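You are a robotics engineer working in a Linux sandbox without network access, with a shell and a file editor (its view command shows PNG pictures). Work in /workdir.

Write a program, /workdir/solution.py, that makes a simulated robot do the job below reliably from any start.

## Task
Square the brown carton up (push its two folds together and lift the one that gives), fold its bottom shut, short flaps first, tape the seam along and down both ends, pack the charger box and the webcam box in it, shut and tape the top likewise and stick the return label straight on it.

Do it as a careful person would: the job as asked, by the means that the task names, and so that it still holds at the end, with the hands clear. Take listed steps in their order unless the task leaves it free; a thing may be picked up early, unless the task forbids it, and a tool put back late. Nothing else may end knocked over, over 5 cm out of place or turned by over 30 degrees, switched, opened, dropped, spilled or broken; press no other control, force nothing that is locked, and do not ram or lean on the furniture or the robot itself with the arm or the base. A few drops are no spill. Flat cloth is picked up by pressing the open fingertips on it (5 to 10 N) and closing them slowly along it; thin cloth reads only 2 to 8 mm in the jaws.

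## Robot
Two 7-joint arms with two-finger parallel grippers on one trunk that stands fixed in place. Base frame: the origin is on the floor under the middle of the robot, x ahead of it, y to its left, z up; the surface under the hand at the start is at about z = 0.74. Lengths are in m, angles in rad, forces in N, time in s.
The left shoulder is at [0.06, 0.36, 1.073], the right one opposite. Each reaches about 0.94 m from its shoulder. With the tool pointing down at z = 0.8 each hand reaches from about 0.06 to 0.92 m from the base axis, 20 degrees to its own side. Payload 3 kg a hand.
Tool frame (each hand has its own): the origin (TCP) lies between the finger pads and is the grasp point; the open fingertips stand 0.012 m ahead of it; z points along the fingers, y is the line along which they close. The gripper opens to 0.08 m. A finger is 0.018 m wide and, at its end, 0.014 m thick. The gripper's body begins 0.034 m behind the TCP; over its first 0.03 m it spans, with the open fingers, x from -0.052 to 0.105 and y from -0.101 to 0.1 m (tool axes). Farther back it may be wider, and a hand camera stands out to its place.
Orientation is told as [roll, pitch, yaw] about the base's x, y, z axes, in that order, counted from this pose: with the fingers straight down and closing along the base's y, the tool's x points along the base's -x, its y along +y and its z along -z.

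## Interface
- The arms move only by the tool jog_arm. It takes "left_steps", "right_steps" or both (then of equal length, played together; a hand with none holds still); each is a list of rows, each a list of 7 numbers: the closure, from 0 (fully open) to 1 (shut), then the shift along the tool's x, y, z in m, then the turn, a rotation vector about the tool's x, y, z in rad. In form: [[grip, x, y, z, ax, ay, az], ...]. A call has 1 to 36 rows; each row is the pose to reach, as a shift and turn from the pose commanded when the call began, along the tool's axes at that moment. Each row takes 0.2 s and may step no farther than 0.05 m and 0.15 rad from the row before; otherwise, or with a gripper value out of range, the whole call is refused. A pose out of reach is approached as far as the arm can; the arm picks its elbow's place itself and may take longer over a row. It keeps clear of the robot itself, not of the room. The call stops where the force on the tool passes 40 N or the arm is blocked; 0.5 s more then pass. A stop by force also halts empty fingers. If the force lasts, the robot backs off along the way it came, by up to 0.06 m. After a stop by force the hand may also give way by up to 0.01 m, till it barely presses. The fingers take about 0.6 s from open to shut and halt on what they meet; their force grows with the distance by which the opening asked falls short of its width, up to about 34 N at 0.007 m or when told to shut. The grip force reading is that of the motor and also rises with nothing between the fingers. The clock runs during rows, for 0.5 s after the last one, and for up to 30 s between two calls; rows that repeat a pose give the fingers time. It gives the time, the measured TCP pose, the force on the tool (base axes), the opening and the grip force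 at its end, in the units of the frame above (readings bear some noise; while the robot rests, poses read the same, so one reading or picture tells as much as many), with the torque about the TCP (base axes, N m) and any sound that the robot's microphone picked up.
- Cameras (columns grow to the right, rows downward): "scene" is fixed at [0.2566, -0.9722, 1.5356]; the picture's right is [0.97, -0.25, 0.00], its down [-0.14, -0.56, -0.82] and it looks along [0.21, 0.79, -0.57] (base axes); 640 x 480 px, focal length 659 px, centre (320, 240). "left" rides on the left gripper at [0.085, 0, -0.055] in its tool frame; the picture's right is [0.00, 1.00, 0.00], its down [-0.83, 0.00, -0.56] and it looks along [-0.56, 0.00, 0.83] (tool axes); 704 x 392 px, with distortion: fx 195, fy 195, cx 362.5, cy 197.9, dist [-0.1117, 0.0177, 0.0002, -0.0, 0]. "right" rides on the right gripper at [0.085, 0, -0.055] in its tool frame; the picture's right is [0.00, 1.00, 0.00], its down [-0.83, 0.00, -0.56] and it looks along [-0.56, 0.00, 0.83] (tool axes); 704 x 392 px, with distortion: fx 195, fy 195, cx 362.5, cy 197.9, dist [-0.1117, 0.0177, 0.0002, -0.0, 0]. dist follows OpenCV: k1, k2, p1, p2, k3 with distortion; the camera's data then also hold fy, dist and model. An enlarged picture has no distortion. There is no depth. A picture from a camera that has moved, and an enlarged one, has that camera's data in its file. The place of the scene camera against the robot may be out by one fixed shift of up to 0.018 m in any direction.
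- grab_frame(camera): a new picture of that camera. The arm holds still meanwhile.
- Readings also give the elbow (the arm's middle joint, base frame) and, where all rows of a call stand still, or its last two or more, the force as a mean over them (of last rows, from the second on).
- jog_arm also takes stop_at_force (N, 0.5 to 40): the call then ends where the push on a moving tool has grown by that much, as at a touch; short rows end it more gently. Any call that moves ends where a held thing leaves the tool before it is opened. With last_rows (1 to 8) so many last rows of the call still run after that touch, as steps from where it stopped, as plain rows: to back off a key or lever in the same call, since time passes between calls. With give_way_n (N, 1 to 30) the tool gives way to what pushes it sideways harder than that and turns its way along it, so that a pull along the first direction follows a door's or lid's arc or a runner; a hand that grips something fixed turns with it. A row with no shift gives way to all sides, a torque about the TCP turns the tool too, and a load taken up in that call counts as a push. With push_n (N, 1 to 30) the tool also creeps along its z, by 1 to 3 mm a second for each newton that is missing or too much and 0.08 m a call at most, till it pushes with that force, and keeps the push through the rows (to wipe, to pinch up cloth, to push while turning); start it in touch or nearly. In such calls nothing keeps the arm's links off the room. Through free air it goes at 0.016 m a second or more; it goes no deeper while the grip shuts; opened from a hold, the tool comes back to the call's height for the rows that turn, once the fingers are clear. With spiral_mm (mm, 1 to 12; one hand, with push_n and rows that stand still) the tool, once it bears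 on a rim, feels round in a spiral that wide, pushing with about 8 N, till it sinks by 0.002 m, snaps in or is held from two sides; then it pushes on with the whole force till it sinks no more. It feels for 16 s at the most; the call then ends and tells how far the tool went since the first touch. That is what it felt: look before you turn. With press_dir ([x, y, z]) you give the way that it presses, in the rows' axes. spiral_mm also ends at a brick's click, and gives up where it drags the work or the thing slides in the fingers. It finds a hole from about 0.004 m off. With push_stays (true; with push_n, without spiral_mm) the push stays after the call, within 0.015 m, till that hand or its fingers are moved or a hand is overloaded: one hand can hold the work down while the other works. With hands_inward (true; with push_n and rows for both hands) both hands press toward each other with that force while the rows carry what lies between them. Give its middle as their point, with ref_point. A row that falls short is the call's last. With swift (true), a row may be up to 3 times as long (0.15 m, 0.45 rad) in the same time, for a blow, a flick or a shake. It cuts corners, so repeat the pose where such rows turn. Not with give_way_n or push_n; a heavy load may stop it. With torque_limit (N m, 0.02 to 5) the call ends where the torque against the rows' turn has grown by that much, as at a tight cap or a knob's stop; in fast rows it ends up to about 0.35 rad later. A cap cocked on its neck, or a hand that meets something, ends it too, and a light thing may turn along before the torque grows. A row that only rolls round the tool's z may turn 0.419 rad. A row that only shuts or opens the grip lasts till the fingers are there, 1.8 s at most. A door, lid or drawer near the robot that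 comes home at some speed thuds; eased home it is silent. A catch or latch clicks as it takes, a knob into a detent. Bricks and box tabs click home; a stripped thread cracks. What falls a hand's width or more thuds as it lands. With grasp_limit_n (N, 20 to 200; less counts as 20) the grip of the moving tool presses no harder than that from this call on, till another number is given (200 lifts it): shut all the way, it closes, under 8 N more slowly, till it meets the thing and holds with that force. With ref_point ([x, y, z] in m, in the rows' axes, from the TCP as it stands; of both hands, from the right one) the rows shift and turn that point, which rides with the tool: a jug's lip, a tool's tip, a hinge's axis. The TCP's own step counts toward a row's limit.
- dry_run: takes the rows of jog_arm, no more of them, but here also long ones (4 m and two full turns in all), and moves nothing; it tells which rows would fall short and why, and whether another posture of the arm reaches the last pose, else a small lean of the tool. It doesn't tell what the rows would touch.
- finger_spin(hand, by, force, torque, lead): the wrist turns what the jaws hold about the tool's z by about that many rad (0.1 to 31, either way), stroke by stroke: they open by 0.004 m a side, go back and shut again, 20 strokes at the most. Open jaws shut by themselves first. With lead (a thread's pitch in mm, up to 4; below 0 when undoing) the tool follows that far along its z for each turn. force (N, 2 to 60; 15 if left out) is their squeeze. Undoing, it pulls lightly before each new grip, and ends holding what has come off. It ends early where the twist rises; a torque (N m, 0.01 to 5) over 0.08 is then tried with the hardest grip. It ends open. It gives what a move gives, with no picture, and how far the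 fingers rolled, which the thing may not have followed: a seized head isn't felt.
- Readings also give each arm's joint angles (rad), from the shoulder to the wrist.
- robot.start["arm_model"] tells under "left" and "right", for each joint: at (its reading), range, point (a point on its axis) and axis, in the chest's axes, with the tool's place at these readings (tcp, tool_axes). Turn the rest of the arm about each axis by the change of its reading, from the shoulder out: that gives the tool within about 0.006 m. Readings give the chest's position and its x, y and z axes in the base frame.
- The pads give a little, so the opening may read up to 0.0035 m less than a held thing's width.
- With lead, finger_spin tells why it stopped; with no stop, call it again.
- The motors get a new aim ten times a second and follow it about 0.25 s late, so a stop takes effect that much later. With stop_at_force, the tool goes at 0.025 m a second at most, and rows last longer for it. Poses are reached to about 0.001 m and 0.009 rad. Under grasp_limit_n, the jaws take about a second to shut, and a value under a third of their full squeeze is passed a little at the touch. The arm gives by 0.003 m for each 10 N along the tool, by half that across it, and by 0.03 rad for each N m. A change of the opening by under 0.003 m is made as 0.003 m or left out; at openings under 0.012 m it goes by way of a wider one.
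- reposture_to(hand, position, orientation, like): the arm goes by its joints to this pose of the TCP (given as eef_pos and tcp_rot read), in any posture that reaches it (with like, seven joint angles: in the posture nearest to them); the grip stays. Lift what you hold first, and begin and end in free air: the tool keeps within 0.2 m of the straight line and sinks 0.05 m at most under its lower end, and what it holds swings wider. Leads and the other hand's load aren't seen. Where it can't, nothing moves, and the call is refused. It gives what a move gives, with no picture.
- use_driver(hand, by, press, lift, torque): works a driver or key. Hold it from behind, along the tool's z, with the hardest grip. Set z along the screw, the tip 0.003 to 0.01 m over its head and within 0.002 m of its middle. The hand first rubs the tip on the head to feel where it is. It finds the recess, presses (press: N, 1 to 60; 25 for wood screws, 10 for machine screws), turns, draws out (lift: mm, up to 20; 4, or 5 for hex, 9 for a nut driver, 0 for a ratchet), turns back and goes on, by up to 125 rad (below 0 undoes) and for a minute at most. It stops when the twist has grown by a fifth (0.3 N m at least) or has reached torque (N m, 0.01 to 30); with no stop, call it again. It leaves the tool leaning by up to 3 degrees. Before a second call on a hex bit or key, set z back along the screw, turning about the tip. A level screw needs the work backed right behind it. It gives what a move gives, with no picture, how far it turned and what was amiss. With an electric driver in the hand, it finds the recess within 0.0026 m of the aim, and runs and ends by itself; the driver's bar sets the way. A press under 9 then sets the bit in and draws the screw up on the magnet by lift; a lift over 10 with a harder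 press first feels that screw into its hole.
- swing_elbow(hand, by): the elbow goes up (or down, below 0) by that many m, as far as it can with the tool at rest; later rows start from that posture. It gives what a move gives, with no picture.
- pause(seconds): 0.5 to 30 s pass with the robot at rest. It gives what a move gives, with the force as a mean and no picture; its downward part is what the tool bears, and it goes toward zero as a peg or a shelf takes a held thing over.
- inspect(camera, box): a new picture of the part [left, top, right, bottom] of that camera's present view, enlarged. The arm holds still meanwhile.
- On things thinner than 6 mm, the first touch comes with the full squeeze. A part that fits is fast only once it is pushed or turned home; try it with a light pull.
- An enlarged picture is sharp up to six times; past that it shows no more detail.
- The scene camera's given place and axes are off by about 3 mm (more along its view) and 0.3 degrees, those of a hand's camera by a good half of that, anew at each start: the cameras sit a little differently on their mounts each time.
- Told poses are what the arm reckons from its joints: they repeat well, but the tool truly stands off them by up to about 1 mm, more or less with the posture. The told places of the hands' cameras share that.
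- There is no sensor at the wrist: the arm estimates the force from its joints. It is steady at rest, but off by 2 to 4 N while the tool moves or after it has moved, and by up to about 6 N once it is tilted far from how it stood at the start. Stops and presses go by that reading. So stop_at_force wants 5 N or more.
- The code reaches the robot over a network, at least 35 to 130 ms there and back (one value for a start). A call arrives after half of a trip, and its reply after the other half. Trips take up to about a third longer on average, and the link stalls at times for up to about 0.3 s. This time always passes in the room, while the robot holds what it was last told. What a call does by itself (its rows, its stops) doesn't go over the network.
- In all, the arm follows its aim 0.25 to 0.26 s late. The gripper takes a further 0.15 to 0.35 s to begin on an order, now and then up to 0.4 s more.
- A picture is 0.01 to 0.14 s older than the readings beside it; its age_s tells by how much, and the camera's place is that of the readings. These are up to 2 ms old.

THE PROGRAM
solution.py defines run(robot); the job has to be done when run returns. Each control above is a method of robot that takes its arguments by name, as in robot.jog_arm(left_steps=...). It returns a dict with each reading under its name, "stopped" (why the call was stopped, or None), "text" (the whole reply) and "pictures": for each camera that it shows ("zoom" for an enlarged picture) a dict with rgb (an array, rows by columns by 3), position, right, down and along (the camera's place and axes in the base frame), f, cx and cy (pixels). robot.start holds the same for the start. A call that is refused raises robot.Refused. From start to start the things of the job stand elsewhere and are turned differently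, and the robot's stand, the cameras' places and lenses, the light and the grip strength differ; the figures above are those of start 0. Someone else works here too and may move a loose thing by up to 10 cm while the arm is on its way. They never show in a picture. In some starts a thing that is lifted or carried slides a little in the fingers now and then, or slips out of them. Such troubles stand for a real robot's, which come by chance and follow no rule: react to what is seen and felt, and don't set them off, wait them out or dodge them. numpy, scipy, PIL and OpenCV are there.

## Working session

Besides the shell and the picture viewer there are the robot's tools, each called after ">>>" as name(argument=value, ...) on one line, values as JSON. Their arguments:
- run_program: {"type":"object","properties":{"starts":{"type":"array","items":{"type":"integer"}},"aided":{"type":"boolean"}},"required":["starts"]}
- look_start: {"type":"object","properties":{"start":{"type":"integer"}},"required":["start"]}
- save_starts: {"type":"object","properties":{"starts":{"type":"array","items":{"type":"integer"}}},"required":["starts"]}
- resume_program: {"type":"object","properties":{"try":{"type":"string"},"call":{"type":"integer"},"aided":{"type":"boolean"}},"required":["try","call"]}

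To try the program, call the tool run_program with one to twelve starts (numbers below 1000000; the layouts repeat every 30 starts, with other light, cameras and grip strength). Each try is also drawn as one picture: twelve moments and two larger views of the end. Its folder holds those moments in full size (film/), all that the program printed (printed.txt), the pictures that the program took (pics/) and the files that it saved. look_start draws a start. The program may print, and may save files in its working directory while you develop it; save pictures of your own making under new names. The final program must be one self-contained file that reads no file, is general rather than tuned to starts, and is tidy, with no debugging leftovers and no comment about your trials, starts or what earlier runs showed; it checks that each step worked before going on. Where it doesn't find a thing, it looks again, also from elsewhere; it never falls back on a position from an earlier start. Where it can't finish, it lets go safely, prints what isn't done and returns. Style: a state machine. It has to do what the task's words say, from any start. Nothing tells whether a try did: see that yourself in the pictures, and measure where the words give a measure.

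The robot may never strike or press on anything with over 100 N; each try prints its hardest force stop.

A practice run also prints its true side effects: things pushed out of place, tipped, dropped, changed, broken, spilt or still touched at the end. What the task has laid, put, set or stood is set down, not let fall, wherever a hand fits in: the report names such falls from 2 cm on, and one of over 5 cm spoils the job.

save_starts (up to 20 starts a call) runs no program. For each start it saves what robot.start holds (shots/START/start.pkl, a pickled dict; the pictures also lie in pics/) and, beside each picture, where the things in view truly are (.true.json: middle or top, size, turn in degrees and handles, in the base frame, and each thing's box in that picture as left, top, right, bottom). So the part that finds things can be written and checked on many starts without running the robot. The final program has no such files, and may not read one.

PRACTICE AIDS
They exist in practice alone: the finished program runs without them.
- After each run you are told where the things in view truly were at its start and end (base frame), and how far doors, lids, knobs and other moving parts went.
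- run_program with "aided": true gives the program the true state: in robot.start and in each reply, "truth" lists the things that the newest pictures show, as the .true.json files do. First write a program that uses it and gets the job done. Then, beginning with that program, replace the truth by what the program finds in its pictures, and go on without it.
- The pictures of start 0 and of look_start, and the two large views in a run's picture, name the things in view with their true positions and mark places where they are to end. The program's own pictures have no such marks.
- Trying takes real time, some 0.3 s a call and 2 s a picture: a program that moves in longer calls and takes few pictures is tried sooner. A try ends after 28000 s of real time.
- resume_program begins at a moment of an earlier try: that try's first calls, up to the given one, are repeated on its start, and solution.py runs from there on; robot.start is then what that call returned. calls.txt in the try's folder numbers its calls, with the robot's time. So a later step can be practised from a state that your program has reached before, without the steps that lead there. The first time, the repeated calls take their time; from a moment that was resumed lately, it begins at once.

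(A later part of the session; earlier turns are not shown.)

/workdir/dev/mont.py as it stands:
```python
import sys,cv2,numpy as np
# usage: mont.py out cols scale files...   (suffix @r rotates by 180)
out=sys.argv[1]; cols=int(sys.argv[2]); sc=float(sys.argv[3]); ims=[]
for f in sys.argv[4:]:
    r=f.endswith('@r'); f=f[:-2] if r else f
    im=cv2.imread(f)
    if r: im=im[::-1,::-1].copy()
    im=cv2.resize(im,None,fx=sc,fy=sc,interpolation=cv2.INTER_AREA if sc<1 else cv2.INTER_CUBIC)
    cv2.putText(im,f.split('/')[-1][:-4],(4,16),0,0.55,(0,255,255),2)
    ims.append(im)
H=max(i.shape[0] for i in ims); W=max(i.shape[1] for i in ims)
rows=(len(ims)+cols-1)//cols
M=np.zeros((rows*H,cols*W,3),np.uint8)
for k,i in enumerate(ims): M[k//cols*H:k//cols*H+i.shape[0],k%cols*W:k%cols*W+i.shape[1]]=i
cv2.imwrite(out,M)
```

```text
truly, parts that move: brown carton back wall turns from 90 (shut) to 0 (open) degrees: 178 at the start, 45 to 178 on the way, 92.5 at the end; brown carton back top flap turns from 90 (shut) to 0 (open) degrees: 0 at the start, -87.5 to 90.3 on the way, 90.1 at the end; brown carton right wall turns from 90 (shut) to 0 (open) degrees: 2 at the start, 2 to 135 on the way, 87.5 at the end; brown carton right top flap turns from 90 (shut) to 0 (open) degrees: -0 at the start, -0.1 to 153 on the way, 92.8 at the end; brown carton back bottom flap turns from 90 (shut) to 0 (open) degrees: 0 at the start, -2.2 to 90.5 on the way, 90 at the end; brown carton right bottom flap turns from 90 (shut) to 0 (open) degrees: -0 at the start, -0.1 to 159.8 on the way, 93.9 at the end; brown carton front top flap turns from 90 (shut) to 0 (open) degrees: 0 at the start, -88.3 to 90.3 on the way, 90.3 at the end; brown carton left wall turns from 90 (shut) to 0 (open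) degrees: 2 at the start, 2 to 135 on the way, 87.5 at the end
Done.
end 643 check_label 933s

start 600010: the program ran to its end; ended at 1176 s after 652 calls; force stops 0; side effects: none; picture: runs/083_start600010/film.png
truly, at the start (base frame, m): brown carton middle [0.454, -0.135, 0.742], turned -72.0 degrees; charger box middle [0.441, 0.142, 0.758], turned 81.0 degrees; brown carton inside top [0.411, -0.149, 0.818], turned -72.0 degrees; webcam box middle [0.592, 0.109, 0.76], turned -170.0 degrees; return label middle [0.718, 0.126, 0.815], turned -87.0 degrees; label feeder middle [0.744, 0.127, 0.777], turned -87.0 degrees; carton leaflet middle [0.788, -0.181, 0.882], turned -90.0 degrees; brown carton back top flap middle [0.585, -0.25, 0.751], turned to 0.0 degrees (shut 90.0, open 0.0); brown carton back wall middle [0.5, -0.278, 0.751], turned to 178.0 degrees (shut 90.0, open 0.0); brown carton right wall middle [0.511, -0.311, 0.744], turned to 2.0 degrees (shut 90.0, open 0.0); red tape gun middle [0.587, -0.483, 0.769], turned 4.0 degrees; brown carton right bottom flap middle [0.43, -0.337, 0.744], turned to -0.0 degrees (shut 90.0, open 0.0); brown carton back bottom flap middle [0.416, -0.305, 0.751], turned to 0.0 degrees (shut 90.0, open 0.0); brown carton front top flap middle [0.538, -0.108, 0.742], turned to 0.0 degrees (shut 90.0, open 0.0); brown carton left top flap middle [0.524, -0.076, 0.748], turned to 0.0 degrees (shut 90.0, open 0.0); brown carton left wall middle [0.443, -0.102, 0.748], turned to 2.0 degrees (shut 90.0, open 0.0)
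truly, at the end (base frame, m): brown carton middle [0.528, -0.285, 0.792], turned -108.0 degrees; return label middle [0.481, -0.273, 0.845], turned 162.0 degrees; brown carton right top flap middle [0.43, -0.334, 0.839], turned to 90.0 degrees (shut 90.0, open 0.0); brown carton right wall middle [0.419, -0.371, 0.792], turned to 87.5 degrees (shut 90.0, open 0.0); brown carton back top flap middle [0.416, -0.256, 0.843], turned to 90.1 degrees (shut 90.0, open 0.0); brown carton front top flap middle [0.491, -0.274, 0.843], turned to 90.3 degrees (shut 90.0, open 0.0); brown carton left top flap middle [0.478, -0.195, 0.838], turned to 91.2 degrees (shut 90.0, open 0.0); brown carton back wall middle [0.38, -0.244, 0.792], turned to 92.5 degrees (shut 90.0, open 0.0)
truly, parts that move: brown carton back top flap turns from 90 (shut) to 0 (open) degrees: 0 at the start, -87.4 to 90.3 on the way, 90.1 at the end; brown carton back wall turns from 90 (shut) to 0 (open) degrees: 178 at the start, 46.5 to 178 on the way, 92.5 at the end; brown carton right wall turns from 90 (shut) to 0 (open) degrees: 2 at the start, 2 to 133.5 on the way, 87.5 at the end; brown carton right bottom flap turns from 90 (shut) to 0 (open) degrees: -0 at the start, -0 to 161.8 on the way, 95.2 at the end; brown carton back bottom flap turns from 90 (shut) to 0 (open) degrees: 0 at the start, -1.7 to 90.5 on the way, 90 at the end; brown carton front top flap turns from 90 (shut) to 0 (open) degrees: 0 at the start, -86.9 to 90.3 on the way, 90.3 at the end; brown carton left top flap turns from 90 (shut) to 0 (open) degrees: 0 at the start, 0 to 150.5 on the way, 91.2 at the end; brown carton left wall turns from 90 (shut) to 0 (open) degrees: 2 at the start, 2 to 133.5 on the way, 87.5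 at the end
386 STOP stopped in row 7 (left hand): the held thing left the tool; the comman
take_box: a move was stopped: stopped in row 7 (left hand): the held thing left the tool; the commanded pose is now the measured one
@ 386 check_box: the webcam box is not in the carton
@ 399 Done.
end 652 check_label 1007s

start 600011: the program ran to its end; ended at 1145 s after 637 calls; force stops 0; side effects: none; picture: runs/083_start600011/film.png
truly, at the start (base frame, m): brown carton middle [0.472, -0.116, 0.742], turned -95.0 degrees; charger box middle [0.351, 0.086, 0.758], turned 42.0 degrees; brown carton inside top [0.428, -0.112, 0.818], turned -95.0 degrees; webcam box middle [0.512, 0.091, 0.76], turned -94.0 degrees; return label middle [0.613, 0.107, 0.815], turned -89.0 degrees; carton leaflet middle [0.705, -0.186, 0.882], turned -89.0 degrees; label feeder middle [0.639, 0.107, 0.777], turned -89.0 degrees; brown carton back top flap middle [0.547, -0.273, 0.751], turned to 0.0 degrees (shut 90.0, open 0.0); brown carton right top flap middle [0.54, -0.308, 0.744], turned to -0.0 degrees (shut 90.0, open 0.0); brown carton back wall middle [0.459, -0.265, 0.751], turned to 178.0 degrees (shut 90.0, open 0.0); brown carton right wall middle [0.455, -0.301, 0.744], turned to 2.0 degrees (shut 90.0, open 0.0); red tape gun middle [0.441, -0.466, 0.769], turned 3.0 degrees; brown carton front top flap middle [0.561, -0.124, 0.742], turned to 0.0 degrees (shut 90.0, open 0.0); brown carton right bottom flap middle [0.371, -0.293, 0.744], turned to -0.0 degrees (shut 90.0, open 0.0); brown carton back bottom flap middle [0.37, -0.257, 0.751], turned to 0.0 degrees (shut 90.0, open 0.0); brown carton left top flap middle [0.56, -0.089, 0.748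], turned to 0.0 degrees (shut 90.0, open 0.0)
truly, at the end (base frame, m): brown carton middle [0.449, -0.202, 0.792], turned -99.0 degrees; return label middle [0.402, -0.198, 0.845], turned 170.0 degrees; brown carton right top flap middle [0.36, -0.265, 0.838], turned to 91.5 degrees (shut 90.0, open 0.0); red tape gun middle [0.444, -0.466, 0.769], turned 4.0 degrees; brown carton right wall middle [0.355, -0.303, 0.792], turned to 87.7 degrees (shut 90.0, open 0.0); brown carton front top flap middle [0.412, -0.196, 0.843], turned to 90.3 degrees (shut 90.0, open 0.0); brown carton back top flap middle [0.335, -0.189, 0.843], turned to 90.2 degrees (shut 90.0, open 0.0)
truly, parts that move: brown carton back top flap turns from 90 (shut) to 0 (open) degrees: 0 at the start, -87.6 to 90.3 on the way, 90.2 at the end; brown carton right top flap turns from 90 (shut) to 0 (open) degrees: -0 at the start, -0.1 to 151 on the way, 91.5 at the end; brown carton back wall turns from 90 (shut) to 0 (open) degrees: 178 at the start, 46.7 to 178 on the way, 92.3 at the end; brown carton right wall turns from 90 (shut) to 0 (open) degrees: 2 at the start, 2 to 133.3 on the way, 87.7 at the end; brown carton front top flap turns from 90 (shut) to 0 (open) degrees: 0 at the start, -87.2 to 90.3 on the way, 90.3 at the end; brown carton right bottom flap turns from 90 (shut) to 0 (open) degrees: -0 at the start, -0.1 to 159 on the way, 93.5 at the end; brown carton back bottom flap turns from 90 (shut) to 0 (open) degrees: 0 at the start, -2.4 to 90.5 on the way, 90 at the end; brown carton left top flap turns from 90 (shut) to 0 (open) degrees: 0 at the start, -0.2 to 148.9 on the way, 90.3 at the end
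Done.
end 637 check_label 1010s

start 600013: the program ran to its end; ended at 528 s after 351 calls; force stops 1, the hardest at 40 N; side effects: none; picture: runs/083_start600013/film.png
truly, at the start (base frame, m): brown carton middle [0.47, -0.155, 0.742], turned -90.0 degrees; charger box middle [0.399, 0.029, 0.758], turned 169.0 degrees; brown carton inside top [0.425, -0.155, 0.818], turned -90.0 degrees; webcam box middle [0.556, 0.016, 0.76], turned -90.0 degrees; return label middle [0.65, 0.085, 0.815], turned -90.0 degrees; brown carton back wall middle [0.47, -0.305, 0.751], turned to 178.0 degrees (shut 90.0, open 0.0); label feeder middle [0.676, 0.085, 0.777], turned -90.0 degrees; brown carton right wall middle [0.47, -0.34, 0.744], turned to 2.0 degrees (shut 90.0, open 0.0); brown carton back top flap middle [0.559, -0.305, 0.751], turned to 0.0 degrees (shut 90.0, open 0.0); brown carton right top flap middle [0.555, -0.34, 0.744], turned to -0.0 degrees (shut 90.0, open 0.0); brown carton back bottom flap middle [0.381, -0.305, 0.751], turned to 0.0 degrees (shut 90.0, open 0.0); brown carton right bottom flap middle [0.385, -0.34, 0.744], turned to -0.0 degrees (shut 90.0, open 0.0); red tape gun middle [0.504, -0.526, 0.769], turned 2.0 degrees; carton leaflet middle [0.759, -0.23, 0.882], turned -90.0 degrees; brown carton left top flap middle [0.555, -0.12, 0.748], turned to 0.0 degrees (shut 90.0, open 0.0); brown carton left wall middle [0.47, -0.12, 0.748], turned to 2.0 degrees (shut 90.0, open 0.0)
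truly, at the end (base frame, m): brown carton middle [0.457, -0.153, 0.742], turned -98.0 degrees; charger box middle [0.453, 0.017, 0.758], turned 170.0 degrees; brown carton inside top [0.412, -0.147, 0.818], turned -98.0 degrees; webcam box middle [0.556, 0.016, 0.76], turned -90.0 degrees; return label middle [0.65, 0.085, 0.815], turned -90.0 degrees; red tape gun middle [0.504, -0.526, 0.769], turned 2.0 degrees; brown carton right wall middle [0.432, -0.336, 0.744], turned to 2.0 degrees (shut 90.0, open 0.0)
truly, parts that move: brown carton back wall turns from 90 (shut) to 0 (open) degrees: 178 at the start, 178 to 178 on the way, 178 at the end; brown carton right wall turns from 90 (shut) to 0 (open) degrees: 2 at the start, 2 to 2 on the way, 2 at the end; brown carton back top flap turns from 90 (shut) to 0 (open) degrees: 0 at the start, 0 to 0 on the way, 0 at the end; brown carton right top flap turns from 90 (shut) to 0 (open) degrees: -0 at the start, -0 to -0 on the way, 0 at the end; brown carton back bottom flap turns from 90 (shut) to 0 (open) degrees: 0 at the start, 0 to 0 on the way, 0 at the end; brown carton right bottom flap turns from 90 (shut) to 0 (open) degrees: -0 at the start, -0 to -0 on the way, 0 at the end; brown carton left top flap turns from 90 (shut) to 0 (open) degrees: 0 at the start, 0 to 0 on the way, 0 at the end; brown carton left wall turns from 90 (shut) to 0 (open) degrees: 2 at the start, 2 to 2 on the way, 2 at the end
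32 STOP stopped in row 5 (left hand): the force on the tool passed its limit a
square: a move was stopped: stopped in row 5 (left hand): the force on the tool passed its limit at 40 N (the readings are from after the stop); the commanded pose is now the measured one
@ 32 check_square: the walls stand at -2 degrees
@ 44 56 flatten carton moved [   1. -151.] 0.94
flatten: the arms have no room (right ('tape gun', 122))
@ 56 78 stand_up carton moved [  6. 159.] 0.9
stand_up: the carton is not between the hands
@ 109 124 not seen carton 0.34
check_standing: the carton still lies on its side
@ 124 stand_up: the carton is not between the hands
@ 155 170 not seen carton 0.35
check_standing: the carton still lies on its side
@ 170 stand_up: the carton is not between the hands
@ 201 216 not seen carton 0.33
check_standing: the carton still lies on its side
@ 216 stand_up: the carton is not between the hands
@ 247 262 not seen carton 0.35
check_standing: the carton still lies on its side
@ 262 stand_up: the carton is not between the hands
@ 293 308 not seen carton 0.34
check_standing: the carton still lies on its side
@ 308 stand_up: the carton is not between the hands
@ 339 Not done: fold the bottom, tape the bottom, pack the charger box, pack the webcam box, fold the top, tape the top, put the tape gun back, stick the label
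end 351 stand_up 359s

start 600014: the program ran to its end; ended at 1152 s after 664 calls; force stops 0; side effects: none; picture: runs/083_start600014/film.png
truly, at the start (base frame, m): brown carton middle [0.454, -0.07, 0.742], turned -73.0 degrees; charger box middle [0.374, 0.112, 0.758], turned -171.0 degrees; brown carton inside top [0.412, -0.083, 0.818], turned -73.0 degrees; webcam box middle [0.563, 0.157, 0.76], turned 96.0 degrees; return label middle [0.689, 0.164, 0.815], turned -84.0 degrees; carton leaflet middle [0.759, -0.173, 0.882], turned -89.0 degrees; brown carton back top flap middle [0.583, -0.187, 0.751], turned to 0.0 degrees (shut 90.0, open 0.0); brown carton right top flap middle [0.59, -0.222, 0.744], turned to -0.0 degrees (shut 90.0, open 0.0); brown carton back wall middle [0.499, -0.213, 0.751], turned to 178.0 degrees (shut 90.0, open 0.0); brown carton right wall middle [0.509, -0.247, 0.744], turned to 2.0 degrees (shut 90.0, open 0.0); label feeder middle [0.715, 0.167, 0.777], turned -84.0 degrees; brown carton back bottom flap middle [0.414, -0.24, 0.751], turned to 0.0 degrees (shut 90.0, open 0.0); brown carton front top flap middle [0.539, -0.044, 0.742], turned to 0.0 degrees (shut 90.0, open 0.0); brown carton right bottom flap middle [0.428, -0.272, 0.744], turned to -0.0 degrees (shut 90.0, open 0.0); red tape gun middle [0.496, -0.427, 0.769], turned -2.0 degrees; brown carton left top flap middle [0.525, -0.011, 0.748], turned to 0.0 degrees (shut 90.0, open 0.0)
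truly, at the end (base frame, m): brown carton middle [0.521, -0.271, 0.792], turned -109.0 degrees; return label middle [0.473, -0.26, 0.845], turned 161.0 degrees; brown carton right top flap middle [0.422, -0.318, 0.837], turned to 92.8 degrees (shut 90.0, open 0.0); brown carton right wall middle [0.411, -0.355, 0.792], turned to 87.5 degrees (shut 90.0, open 0.0); brown carton front top flap middle [0.485, -0.259, 0.843], turned to 90.3 degrees (shut 90.0, open 0.0); brown carton back top flap middle [0.41, -0.24, 0.843], turned to 90.1 degrees (shut 90.0, open 0.0); red tape gun middle [0.496, -0.462, 0.769], turned 1.0 degrees; brown carton left top flap middle [0.473, -0.18, 0.839], turned to 90.0 degrees (shut 90.0, open 0.0)
truly, parts that move: brown carton back top flap turns from 90 (shut) to 0 (open) degrees: 0 at the start, -87 to 90.3 on the way, 90.1 at the end; brown carton right top flap turns from 90 (shut) to 0 (open) degrees: -0 at the start, -0.4 to 153 on the way, 92.8 at the end; brown carton back wall turns from 90 (shut) to 0 (open) degrees: 178 at the start, 46.4 to 178 on the way, 92.5 at the end; brown carton right wall turns from 90 (shut) to 0 (open) degrees: 2 at the start, 2 to 133.6 on the way, 87.5 at the end; brown carton back bottom flap turns from 90 (shut) to 0 (open) degrees: 0 at the start, -2.2 to 90.4 on the way, 90 at the end; brown carton front top flap turns from 90 (shut) to 0 (open) degrees: 0 at the start, -87.1 to 90.3 on the way, 90.3 at the end; brown carton right bottom flap turns from 90 (shut) to 0 (open) degrees: -0 at the start, -0.2 to 158 on the way, 92.6 at the end; brown carton left top flap turns from 90 (shut) to 0 (open) degrees: 0 at the start, -0.5 to 146 on the way, 90 at the end
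take_box: the arms have no room (left ('label', 1))
@ 383 check_box: the webcam box is not in the carton
@ 392 Done.
end 664 check_label 927s

start 600015: the program ran to its end; ended at 1189 s after 641 calls; force stops 0; side effects: none; picture: runs/083_start600015/film.png
truly, at the start (base frame, m): brown carton middle [0.443, -0.135, 0.742], turned -89.0 degrees; charger box middle [0.368, 0.136, 0.758], turned 49.0 degrees; brown carton inside top [0.398, -0.136, 0.818], turned -89.0 degrees; webcam box middle [0.488, 0.077, 0.76], turned 91.0 degrees; return label middle [0.562, 0.139, 0.815], turned -90.0 degrees; label feeder middle [0.588, 0.139, 0.777], turned -90.0 degrees; carton leaflet middle [0.705, -0.155, 0.882], turned -92.0 degrees; brown carton back top flap middle [0.534, -0.284, 0.751], turned to 0.0 degrees (shut 90.0, open 0.0); brown carton right top flap middle [0.531, -0.319, 0.744], turned to -0.0 degrees (shut 90.0, open 0.0); brown carton back wall middle [0.445, -0.285, 0.751], turned to 178.0 degrees (shut 90.0, open 0.0); brown carton right wall middle [0.446, -0.32, 0.744], turned to 2.0 degrees (shut 90.0, open 0.0); red tape gun middle [0.452, -0.468, 0.769], turned -6.0 degrees; brown carton front top flap middle [0.532, -0.134, 0.742], turned to 0.0 degrees (shut 90.0, open 0.0); brown carton back bottom flap middle [0.356, -0.286, 0.751], turned to 0.0 degrees (shut 90.0, open 0.0); brown carton left top flap middle [0.527, -0.099, 0.748], turned to 0.0 degrees (shut 90.0, open 0.0); brown carton right bottom flap middle [0.361, -0.321, 0.744], turned to -0.0 degrees (shut 90.0, open 0.0)
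truly, at the end (base frame, m): brown carton middle [0.449, -0.131, 0.792], turned -99.0 degrees; return label middle [0.401, -0.13, 0.845], turned 171.0 degrees; red tape gun middle [0.454, -0.467, 0.769], turned -4.0 degrees; brown carton right top flap middle [0.359, -0.195, 0.838], turned to 92.2 degrees (shut 90.0, open 0.0); brown carton right wall middle [0.355, -0.233, 0.792], turned to 87.6 degrees (shut 90.0, open 0.0)
truly, parts that move: brown carton back top flap turns from 90 (shut) to 0 (open) degrees: 0 at the start, -89 to 90.4 on the way, 90.2 at the end; brown carton right top flap turns from 90 (shut) to 0 (open) degrees: -0 at the start, -0.1 to 152.2 on the way, 92.2 at the end; brown carton back wall turns from 90 (shut) to 0 (open) degrees: 178 at the start, 47.5 to 178 on the way, 92.4 at the end; brown carton right wall turns from 90 (shut) to 0 (open) degrees: 2 at the start, 2 to 132.5 on the way, 87.6 at the end; brown carton front top flap turns from 90 (shut) to 0 (open) degrees: 0 at the start, -87.9 to 90.3 on the way, 90.3 at the end; brown carton back bottom flap turns from 90 (shut) to 0 (open) degrees: 0 at the start, -2 to 90.5 on the way, 90 at the end; brown carton left top flap turns from 90 (shut) to 0 (open) degrees: 0 at the start, 0 to 146.8 on the way, 90 at the end; brown carton right bottom flap turns from 90 (shut) to 0 (open) degrees: -0 at the start, -0 to 159.5 on the way, 93.7 at the end
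Done.
end 640 check_label 1009s

start 600023: the program ran to its end; ended at 1109 s after 620 calls; force stops 0; side effects: none; picture: runs/083_start600023/film.png
truly, at the start (base frame, m): charger box middle [0.73, 0.165, 0.758], turned -140.0 degrees; brown carton inside top [0.601, -0.024, 0.818], turned -135.0 degrees; webcam box middle [0.804, 0.096, 0.76], turned 131.0 degrees; return label middle [0.849, -0.008, 0.815], turned -140.0 degrees; carton leaflet middle [0.798, -0.346, 0.882], turned -135.0 degrees; brown carton back top flap middle [0.589, -0.224, 0.751], turned to 0.0 degrees (shut 90.0, open 0.0); brown carton back wall middle [0.526, -0.161, 0.751], turned to 178.0 degrees (shut 90.0, open 0.0); brown carton front top flap middle [0.695, -0.118, 0.742], turned to 0.0 degrees (shut 90.0, open 0.0); brown carton left top flap middle [0.717, -0.091, 0.748], turned to 0.0 degrees (shut 90.0, open 0.0); brown carton left bottom flap middle [0.598, 0.03, 0.748], turned to 0.0 degrees (shut 90.0, open 0.0); brown carton front bottom flap middle [0.57, 0.008, 0.742], turned to 0.0 degrees (shut 90.0, open 0.0); brown carton left wall middle [0.658, -0.03, 0.748], turned to 2.0 degrees (shut 90.0, open 0.0); brown carton back bottom flap middle [0.464, -0.098, 0.751], turned to 0.0 degrees (shut 90.0, open 0.0); red tape gun middle [0.409, -0.362, 0.769], turned -39.0 degrees; label feeder middle [0.866, -0.028, 0.777], turned -140.0 degrees
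truly, at the end (base frame, m): brown carton middle [0.596, -0.206, 0.792], turned -136.0 degrees; return label middle [0.562, -0.176, 0.845], turned 134.0 degrees; red tape gun middle [0.409, -0.362, 0.769], turned -37.0 degrees; brown carton right top flap middle [0.487, -0.202, 0.837], turned to 92.6 degrees (shut 90.0, open 0.0)
truly, parts that move: brown carton back top flap turns from 90 (shut) to 0 (open) degrees: 0 at the start, -88.6 to 90.3 on the way, 90.1 at the end; brown carton back wall turns from 90 (shut) to 0 (open) degrees: 178 at the start, 45 to 178 on the way, 91.9 at the end; brown carton front top flap turns from 90 (shut) to 0 (open) degrees: 0 at the start, -87.3 to 90.3 on the way, 90.3 at the end; brown carton left top flap turns from 90 (shut) to 0 (open) degrees: 0 at the start, 0 to 144.2 on the way, 90 at the end; brown carton left bottom flap turns from 90 (shut) to 0 (open) degrees: 0 at the start, 0 to 143.5 on the way, 89.7 at the end; brown carton front bottom flap turns from 90 (shut) to 0 (open) degrees: 0 at the start, -1.5 to 90.4 on the way, 90 at the end; brown carton left wall turns from 90 (shut) to 0 (open) degrees: 2 at the start, 2 to 135 on the way, 88.1 at the end; brown carton back bottom flap turns from 90 (shut) to 0 (open) degrees: 0 at the start, -1.7 to 90.4 on the way, 90 at the end
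Done.
end 620 check_label 983s

start 600018: the program ran to its end; ended at 1229 s after 676 calls; force stops 0; side effects: none; picture: runs/083_start600018/film.png
truly, at the start (base frame, m): brown carton middle [0.42, -0.055, 0.742], turned -90.0 degrees; charger box middle [0.329, 0.205, 0.758], turned -96.0 degrees; brown carton inside top [0.375, -0.055, 0.818], turned -90.0 degrees; webcam box middle [0.437, 0.236, 0.76], turned -172.0 degrees; return label middle [0.6, 0.185, 0.815], turned -90.0 degrees; carton leaflet middle [0.709, -0.13, 0.882], turned -90.0 degrees; label feeder middle [0.626, 0.185, 0.777], turned -90.0 degrees; brown carton front top flap middle [0.509, -0.055, 0.742], turned to 0.0 degrees (shut 90.0, open 0.0); brown carton back top flap middle [0.509, -0.205, 0.751], turned to 0.0 degrees (shut 90.0, open 0.0); brown carton left top flap middle [0.505, -0.02, 0.748], turned to 0.0 degrees (shut 90.0, open 0.0); brown carton left wall middle [0.42, -0.02, 0.748], turned to 2.0 degrees (shut 90.0, open 0.0); brown carton back wall middle [0.42, -0.205, 0.751], turned to 178.0 degrees (shut 90.0, open 0.0); brown carton left bottom flap middle [0.335, -0.02, 0.748], turned to 0.0 degrees (shut 90.0, open 0.0); brown carton front bottom flap middle [0.331, -0.055, 0.742], turned to 0.0 degrees (shut 90.0, open 0.0); brown carton back bottom flap middle [0.331, -0.205, 0.751], turned to 0.0 degrees (shut 90.0, open 0.0); red tape gun middle [0.454, -0.426, 0.769], turned 2.0 degrees
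truly, at the end (base frame, m): brown carton middle [0.447, -0.075, 0.792], turned -101.0 degrees; return label middle [0.401, -0.07, 0.846], turned 168.0 degrees; red tape gun middle [0.451, -0.423, 0.769], turned 4.0 degrees
truly, parts that move: brown carton front top flap turns from 90 (shut) to 0 (open) degrees: 0 at the start, -88.1 to 90.3 on the way, 88.7 at the end; brown carton back top flap turns from 90 (shut) to 0 (open) degrees: 0 at the start, -88.4 to 90.4 on the way, 89.7 at the end; brown carton left top flap turns from 90 (shut) to 0 (open) degrees: 0 at the start, -0.1 to 146.1 on the way, 89.7 at the end; brown carton left wall turns from 90 (shut) to 0 (open) degrees: 2 at the start, 2 to 134.6 on the way, 87.5 at the end; brown carton back wall turns from 90 (shut) to 0 (open) degrees: 178 at the start, 45.4 to 178 on the way, 92.5 at the end; brown carton left bottom flap turns from 90 (shut) to 0 (open) degrees: 0 at the start, 0 to 145.3 on the way, 89.7 at the end; brown carton front bottom flap turns from 90 (shut) to 0 (open) degrees: 0 at the start, -1.5 to 90.4 on the way, 90 at the end; brown carton back bottom flap turns from 90 (shut) to 0 (open) degrees: 0 at the start, -1.5 to 90.5 on the way, 90 at the end
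293 turn_over cannot follow
301 turn_over cannot follow
Done.
end 676 check_label 1068s

start 600026: the program ran to its end; ended at 1222 s after 705 calls; force stops 0; side effects: none; picture: runs/083_start600026/film.png
truly, at the start (base frame, m): brown carton middle [0.47, -0.155, 0.742], turned -90.0 degrees; charger box middle [0.487, 0.017, 0.758], turned -157.0 degrees; brown carton inside top [0.425, -0.155, 0.818], turned -90.0 degrees; webcam box middle [0.512, 0.112, 0.76], turned 0.0 degrees; return label middle [0.65, 0.085, 0.815], turned -90.0 degrees; carton leaflet middle [0.759, -0.23, 0.882], turned -90.0 degrees; brown carton back top flap middle [0.559, -0.305, 0.751], turned to 0.0 degrees (shut 90.0, open 0.0); brown carton right top flap middle [0.555, -0.34, 0.744], turned to -0.0 degrees (shut 90.0, open 0.0); label feeder middle [0.676, 0.085, 0.777], turned -90.0 degrees; brown carton back wall middle [0.47, -0.305, 0.751], turned to 178.0 degrees (shut 90.0, open 0.0); brown carton front top flap middle [0.559, -0.155, 0.742], turned to 0.0 degrees (shut 90.0, open 0.0); brown carton right wall middle [0.47, -0.34, 0.744], turned to 2.0 degrees (shut 90.0, open 0.0); brown carton left top flap middle [0.555, -0.12, 0.748], turned to 0.0 degrees (shut 90.0, open 0.0); brown carton left wall middle [0.47, -0.12, 0.748], turned to 2.0 degrees (shut 90.0, open 0.0); brown carton back bottom flap middle [0.381, -0.305, 0.751], turned to 0.0 degrees (shut 90.0, open 0.0); brown carton right bottom flap middle [0.385, -0.34, 0.744], turned to -0.0 degrees (shut 90.0, open 0.0)
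truly, at the end (base frame, m): brown carton middle [0.477, -0.263, 0.792], turned -109.0 degrees; return label middle [0.431, -0.252, 0.845], turned 161.0 degrees; brown carton right top flap middle [0.379, -0.311, 0.837], turned to 92.8 degrees (shut 90.0, open 0.0); brown carton front top flap middle [0.441, -0.251, 0.843], turned to 90.3 degrees (shut 90.0, open 0.0); brown carton right wall middle [0.368, -0.347, 0.792], turned to 87.5 degrees (shut 90.0, open 0.0); brown carton back top flap middle [0.366, -0.232, 0.843], turned to 90.2 degrees (shut 90.0, open 0.0); red tape gun middle [0.503, -0.525, 0.769], turned 4.0 degrees; brown carton left top flap middle [0.429, -0.172, 0.839], turned to 90.0 degrees (shut 90.0, open 0.0)
truly, parts that move: brown carton back top flap turns from 90 (shut) to 0 (open) degrees: 0 at the start, -88 to 90.3 on the way, 90.2 at the end; brown carton right top flap turns from 90 (shut) to 0 (open) degrees: -0 at the start, -0.3 to 153.1 on the way, 92.8 at the end; brown carton back wall turns from 90 (shut) to 0 (open) degrees: 178 at the start, 45.5 to 178 on the way, 92.5 at the end; brown carton front top flap turns from 90 (shut) to 0 (open) degrees: 0 at the start, -88 to 90.3 on the way, 90.3 at the end; brown carton right wall turns from 90 (shut) to 0 (open) degrees: 2 at the start, 2 to 134.5 on the way, 87.5 at the end; brown carton left top flap turns from 90 (shut) to 0 (open) degrees: 0 at the start, -0.3 to 147.3 on the way, 90 at the end; brown carton left wall turns from 90 (shut) to 0 (open) degrees: 2 at the start, 2 to 134.5 on the way, 87.5 at the end; brown carton back bottom flap turns from 90 (shut) to 0 (open) degrees: 0 at the start, -1.5 to 90.5 on the way, 90 at the end
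392 STOP stopped in row 3 (left hand): the held thing left the tool; the comman
take_box: a move was stopped: stopped in row 3 (left hand): the held thing left the tool; the commanded pose is now the measured one
@ 392 check_box: the webcam box is not in the carton
@ 405 597 STOP stopped in row 4 (right hand): the held thing left the tool; the comma
put_gun_back: a move was stopped: stopped in row 4 (right hand): the held thing left the tool; the commanded pose is now the measured one
@ 597 606 take_gun tape gun moved [10. 35.] 0.76
Done.
end 705 check_label 1046s
```

```bash
cd /workdir && grep -v "\] rep \|route" runs/083_start600013/log.txt | cut -c1-170 | sed -n 1,62p; ls runs/083_start600013/spy_0* | xargs -n1 basename | tr '\n' ' '; grep -n "def on_folds" -B3 -A75 src/d_moves.py
```

```text
[0] == survey t=0.0
  plan 0 0.98 right joint limit
  [5] jog LR FL[0.1, 0.2, 0.2] FR[0.3, 0.2, 0.2] w 0.08 0.08  
  [7] spy table m=0.52 [ 0.575 -0.228] -0.2 ex=[] 
  [7] spy leaflet m=0.91 [ 0.681 -0.229] -0.1 ex=[] 
  [7] spy carton m=0.97 [ 0.47 -0.23] 0.2 ex=[] 
  [7] spy tape gun m=0.78 [ 0.41  -0.544] 2.5 ex=[] 
  [7] spy label m=0.88 [0.647 0.084] 0.1 ex=[] 
  [7] spy charger box m=0.92 [0.399 0.029] 169.5 ex=[] 
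  [7] spy webcam box m=0.87 [0.555 0.017] 89.4 ex=[] 
[7] == make_room t=4.9
  place[squaring_place] 0.47 (array([ 0.445, -0.23 ]), -8) 6.0s
  place[working_place] 0.63 (array([ 0.42 , -0.168]), -24) 5.5s
  plan 0 0.77 right joint limit
  [14] jog LR FL[-1.4, -0.9, 0.2] FR[-1.5, -0.7, 1.2] w 0.08 0.08  
  [15] jog LR FL[-1.4, -0.9, 0.2] FR[-1.5, -0.6, 1.2] w 0.0315 0.0317  
  [17] spy carton m=1.08 [ 0.47  -0.233] -0.1 ex=[] moved [-1. -3.] -0.3
  [18] jog LR FL[-0.3, -0.5, 1.1] FR[-0.6, -0.1, 1.8] w 0.0315 0.0317  
  [19] jog LR FL[-2.9, 4.7, 11.7] FR[-6.1, -1.8, 20.3] w 0.0315 0.0315  
  [20] jog LR FL[3.2, 2.3, 10.6] FR[5.8, -4.1, 16.4] w 0.0315 0.0311  
  [21] jog LR FL[0.9, 0.2, 1.2] FR[-0.9, 1.2, 0.3] w 0.0315 0.0317  
[21] == square t=32.6
  plan 0 0.67 left ('webcam box', 0)
  [28] jog LR FL[-1.0, -0.7, 0.5] FR[-0.9, 0.2, -0.5] w 0.0315 0.0317  
  [29] jog LR FL[-1.0, -0.6, 0.5] FR[-0.9, 0.3, -0.5] w 0.0315 0.0317  
  [31] spy carton m=1.06 [ 0.448 -0.226] -7.6 ex=[] moved [2. 5.] 0.2
  [32] jog LR FL[0.4, 0.1, 0.8] FR[-1.0, 0.3, 1.0] w 0.0315 0.0317  stopped in row 5 (left hand): the force on the tool passed its limit at 40 N (the readings are from af
[32] TROUBLE <run_path>.Trouble: a move was stopped: stopped in row 5 (left hand): the force on the tool passed its limit at 40 N (the readings are from after the stop); 
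  [33] jog LR FL[0.3, 0.2, -0.5] FR[-0.5, -0.4, 1.8] w 0.0315 0.0317  
[33] == check_square t=48.1
  plan 0 0.98 right joint limit
  [42] jog LR FL[0.2, -0.8, 1.0] FR[-1.2, -0.1, -0.4] w 0.0315 0.0317  
  [44] spy carton m=0.96 [ 0.457 -0.154] -7.7 ex=[-2.] moved [-1. 73.] -0.1
  [44] spy tape gun m=0.93 [ 0.41  -0.543] 2.2 ex=[] moved [-0.  0.] -0.3
  [44] spy label m=1.03 [0.648 0.084] -0.2 ex=[] moved [ 1. -0.] -0.2
  [44] spy charger box m=0.87 [0.45  0.016] -10.1 ex=[] moved [-53.   3.] -179.6
  [44] spy webcam box m=0.97 [0.556 0.017] 89.7 ex=[] moved [ 0. -1.] 0.2
[44] TROUBLE <run_path>.Trouble: the walls stand at -2 degrees
  [45] jog LR FL[-2.3, -0.2, 0.8] FR[-1.3, -0.1, -0.7] w 0.0315 0.0317  
[45] == flatten t=64.0
  plan 0 0.29 right joint limit
  [54] jog R FL[-1.2, 0.3, 1.9] FR[-0.4, -1.3, 0.0] w 0.0315 0.0317  
  [55] jog R FL[-1.3, 0.3, 1.8] FR[-0.4, -1.2, 0.1] w 0.0315 0.0317  
  [56] spy carton m=0.94 [ 0.438 -0.304] -6.4 ex=[178.] moved [   1. -151.] 1.3
  plan 0 -0.58 right ('tape gun', 122)
[56] TROUBLE <run_path>.Trouble: the arms have no room (right ('tape gun', 122))
  [57] jog LR FL[0.2, 0.3, -0.3] FR[-0.3, 0.1, -0.2] w 0.0315 0.0317  
[57] == check_square t=82.7
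  plan 0 0.98 right joint limit
  [66] jog LR FL[-0.8, 0.6, 0.5] FR[-0.1, 0.2, 1.5] w 0.0315 0.0317  
  [68] spy carton m=1.11 [ 0.435 -0.304] -7.8 ex=[182.] moved [-2. -0.] -1.3
  [68] spy tape gun m=0.94 [ 0.411 -0.544] 2.7 ex=[] moved [ 0. -1.] 0.5
  [68] spy label m=1.02 [0.647 0.084] 0.3 ex=[] moved [-1.  0.] 0.5
  [68] spy charger box m=1.02 [0.45  0.017] -9.3 ex=[] moved [-0.  0.] 0.8
  [68] spy webcam box m=0.96 [0.559 0.015] 89.4 ex=[] moved [-2. -2.] -0.3
[68] == stand_up t=97.3
  place[working_place] 0.57 (array([ 0.42 , -0.203]), -24) 6.0s
  place[landing] 0.57 (array([ 0.465, -0.228]), 0) 2.7s
  plan Turnover(heights=(0.108, 0.18, 0.1265), rolls=(-45, 45), tilts=(40, 28), forward=0.031, to 0.57 left joint limit
  [75] jog LR FL[0.1, -1.8, -0.1] FR[0.9, -1.5, 2.7] w 0.0315 0.0317  
  [76] jog LR FL[0.1, -1.9, -0.2] FR[0.6, -1.6, 2.4] w 0.0357 0.0357  
  [78] spy carton m=0.90 [ 0.463 -0.147] -8.9 ex=[2.] moved [  6. 159.] -1.1
spy_007_tab.jpg spy_017_car.jpg spy_031_car.jpg spy_044_car.jpg spy_044_cha.jpg spy_044_lab.jpg spy_044_tap.jpg spy_044_web.jpg spy_056_car.jpg spy_068_car.jpg spy_068_cha.jpg spy_068_lab.jpg spy_068_tap.jpg spy_068_web.jpg spy_078_car.jpg spy_094_car.jpg 20-    return both(lambda side: with_tips_at(vec(0, side * 0.11, height), leaning(Y, 0)))
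21-
22-
23:def on_folds(angle, tilt=0.0, slide=0.0, gap=0.0):
24-    """Fingertips on the two folds of the flat carton, as its walls open to an angle.
25-
26-    The lower long wall may tilt up, and its crease on the table may slide toward the right hand.
27-    """
28-    crease = vec(0, (WIDTH - LENGTH) / 2 - slide, BOARD)
29-    rise = angle - tilt
30-    ease = 0.004 * np.clip((angle - 6) / 20, 0, 1) + BOARD * sind(min(angle, 90))
31-    sink = 0.005 * min(angle / 4, 1) - BOARD * (1 - cosd(rise))
32-    left, right = rot(X, -max(0, rise - 50)), rot(X, max(0, tilt - 18))
33-    out, up = 0.009 + gap + ease, 0.014 - BOARD
34-    left_fold, right_fold = LENGTH * vec(0, cosd(tilt), sind(tilt)), WIDTH * vec(0, -cosd(rise), sind(rise))
35-    return {'left': Pose(crease + left_fold + left @ vec(0, out, up), left @ leaning(Y, 0)),
36-            'right': Pose(crease + right_fold + right @ vec(0, -out, up) - sink * Z, right @ leaning(Y, 0))}
37-
38-
39-def opening(angles, gap):
40-    """Opens the tube past square, so that it springs back to square."""
41-    tilts, slides = np.interp(angles, (12, 50, 85, 130), (0, 17, 30, 35)), np.interp(angles, (50, 110), (0, 0.085))
42-    return [on_folds(*stage, gap) for stage in zip(angles, tilts, slides)]
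43-
44-
45-def letting_down(gap):
46-    return [on_folds(angle, np.interp(angle, (88, 96, 106, 130), (8, 10.5, 14, 35)), 0.085, gap)
47-            for angle in (126, 122, 118, 114, 110, 106, 101, 96, 92, 88)]
48-
49-
50-def squaring():
51-    """The outline of the whole stroke."""
52-    return [raised(on_folds(0, gap=0.011), 0.17), on_folds(0, gap=0.005), *opening((25, 50, 70, 85, 110, 130), 0)]
53-
54-
55-def flattening(angle):
56-    """The right hand presses on the upper wall of the lying carton, and follows it down from that angle."""
57-    way = [(angle, 0.15), (angle, 0.03), *((share * angle, 0.006) for share in (1, 0.75, 0.5, 0.25, 0)), (0, 0.15)]
58-    return [{'right': with_tips_at(vec(0, -WIDTH * cosd(angle), WIDTH * sind(angle) + up), leaning(Y, 0))}
59-            for angle, up in way]
60-
61-
62-def clamp(height, roll, tilt, gap, forward=0.0):
63-    """Fingertips against both end walls. Roll turns them about the carton's length, tilt about their own line."""
64-    def pose(side):
65-        R = axes(-side * Y, cosd(roll) * Z + sind(roll) * X) @ rot(Y, -tilt)
66-        return with_tips_at(vec(forward, side * (END + gap + 0.008 * abs(sind(tilt))), height), R)
67-    return both(pose)
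68-
69-
70-class Turnover(namedtuple('Turnover', 'heights rolls tilts forward tops')):
71-    """A turn of the carton about its length between the two hands, which lean in from above at both ends of it.
72-
73-    Heights are those of the fingertips at the start, on the way and at the end, tops those of the carton before and
74-    after; forward is how far the fingertips end up beyond its middle.
75-    """
76-
77-    def taking(self, gap):
78-        return clamp(self.heights[0], self.rolls[0], self.tilts[0], gap)
79-
80-    def leaving(self, gap):
81-        return clamp(self.heights[2], self.rolls[1], self.tilts[1], gap, self.forward)
82-
83-    def way(self, start, end, gap):
84-        """From the start place to just over the end place, in the base frame."""
85-        lifted = raised(self.taking(gap), self.heights[1] - self.heights[0])
86-        steps = [placed(start.toward(end, share), lifted) for share in np.linspace(0, 1, 4)]
87-        for share in np.linspace(0, 1, 13)[1:]:
88-            tilt = np.interp(share, (0, 1), self.tilts)
89-            steps.append(placed(end, clamp(self.heights[1], np.interp(share, (0, 1), self.rolls), tilt, gap,
90-                                           share * self.forward)))
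91-        return steps + [placed(end, raised(self.leaving(gap), 0.012))]
92-
93-    def outline(self, start, end):
94-        return [placed(start, raised(self.taking(0.04), self.tops[0] + 0.06 - self.heights[0])),
95-                placed(start, self.taking(0.02)), *self.way(start, end, 0),
96-                placed(end, self.leaving(0)), placed(end, self.leaving(0.02)),
97-                placed(end, raised(self.leaving(0.04), self.tops[1] + 0.04 - self.heights[2]))]
98-
```

```bash
cd /workdir && python dev/mont.py tmp/m.png 1 1 runs/083_start600013/spy_031_car.jpg runs/083_start600013/spy_044_cha.jpg >/dev/null; ls tmp/m.png
```

```text
tmp/m.png
```

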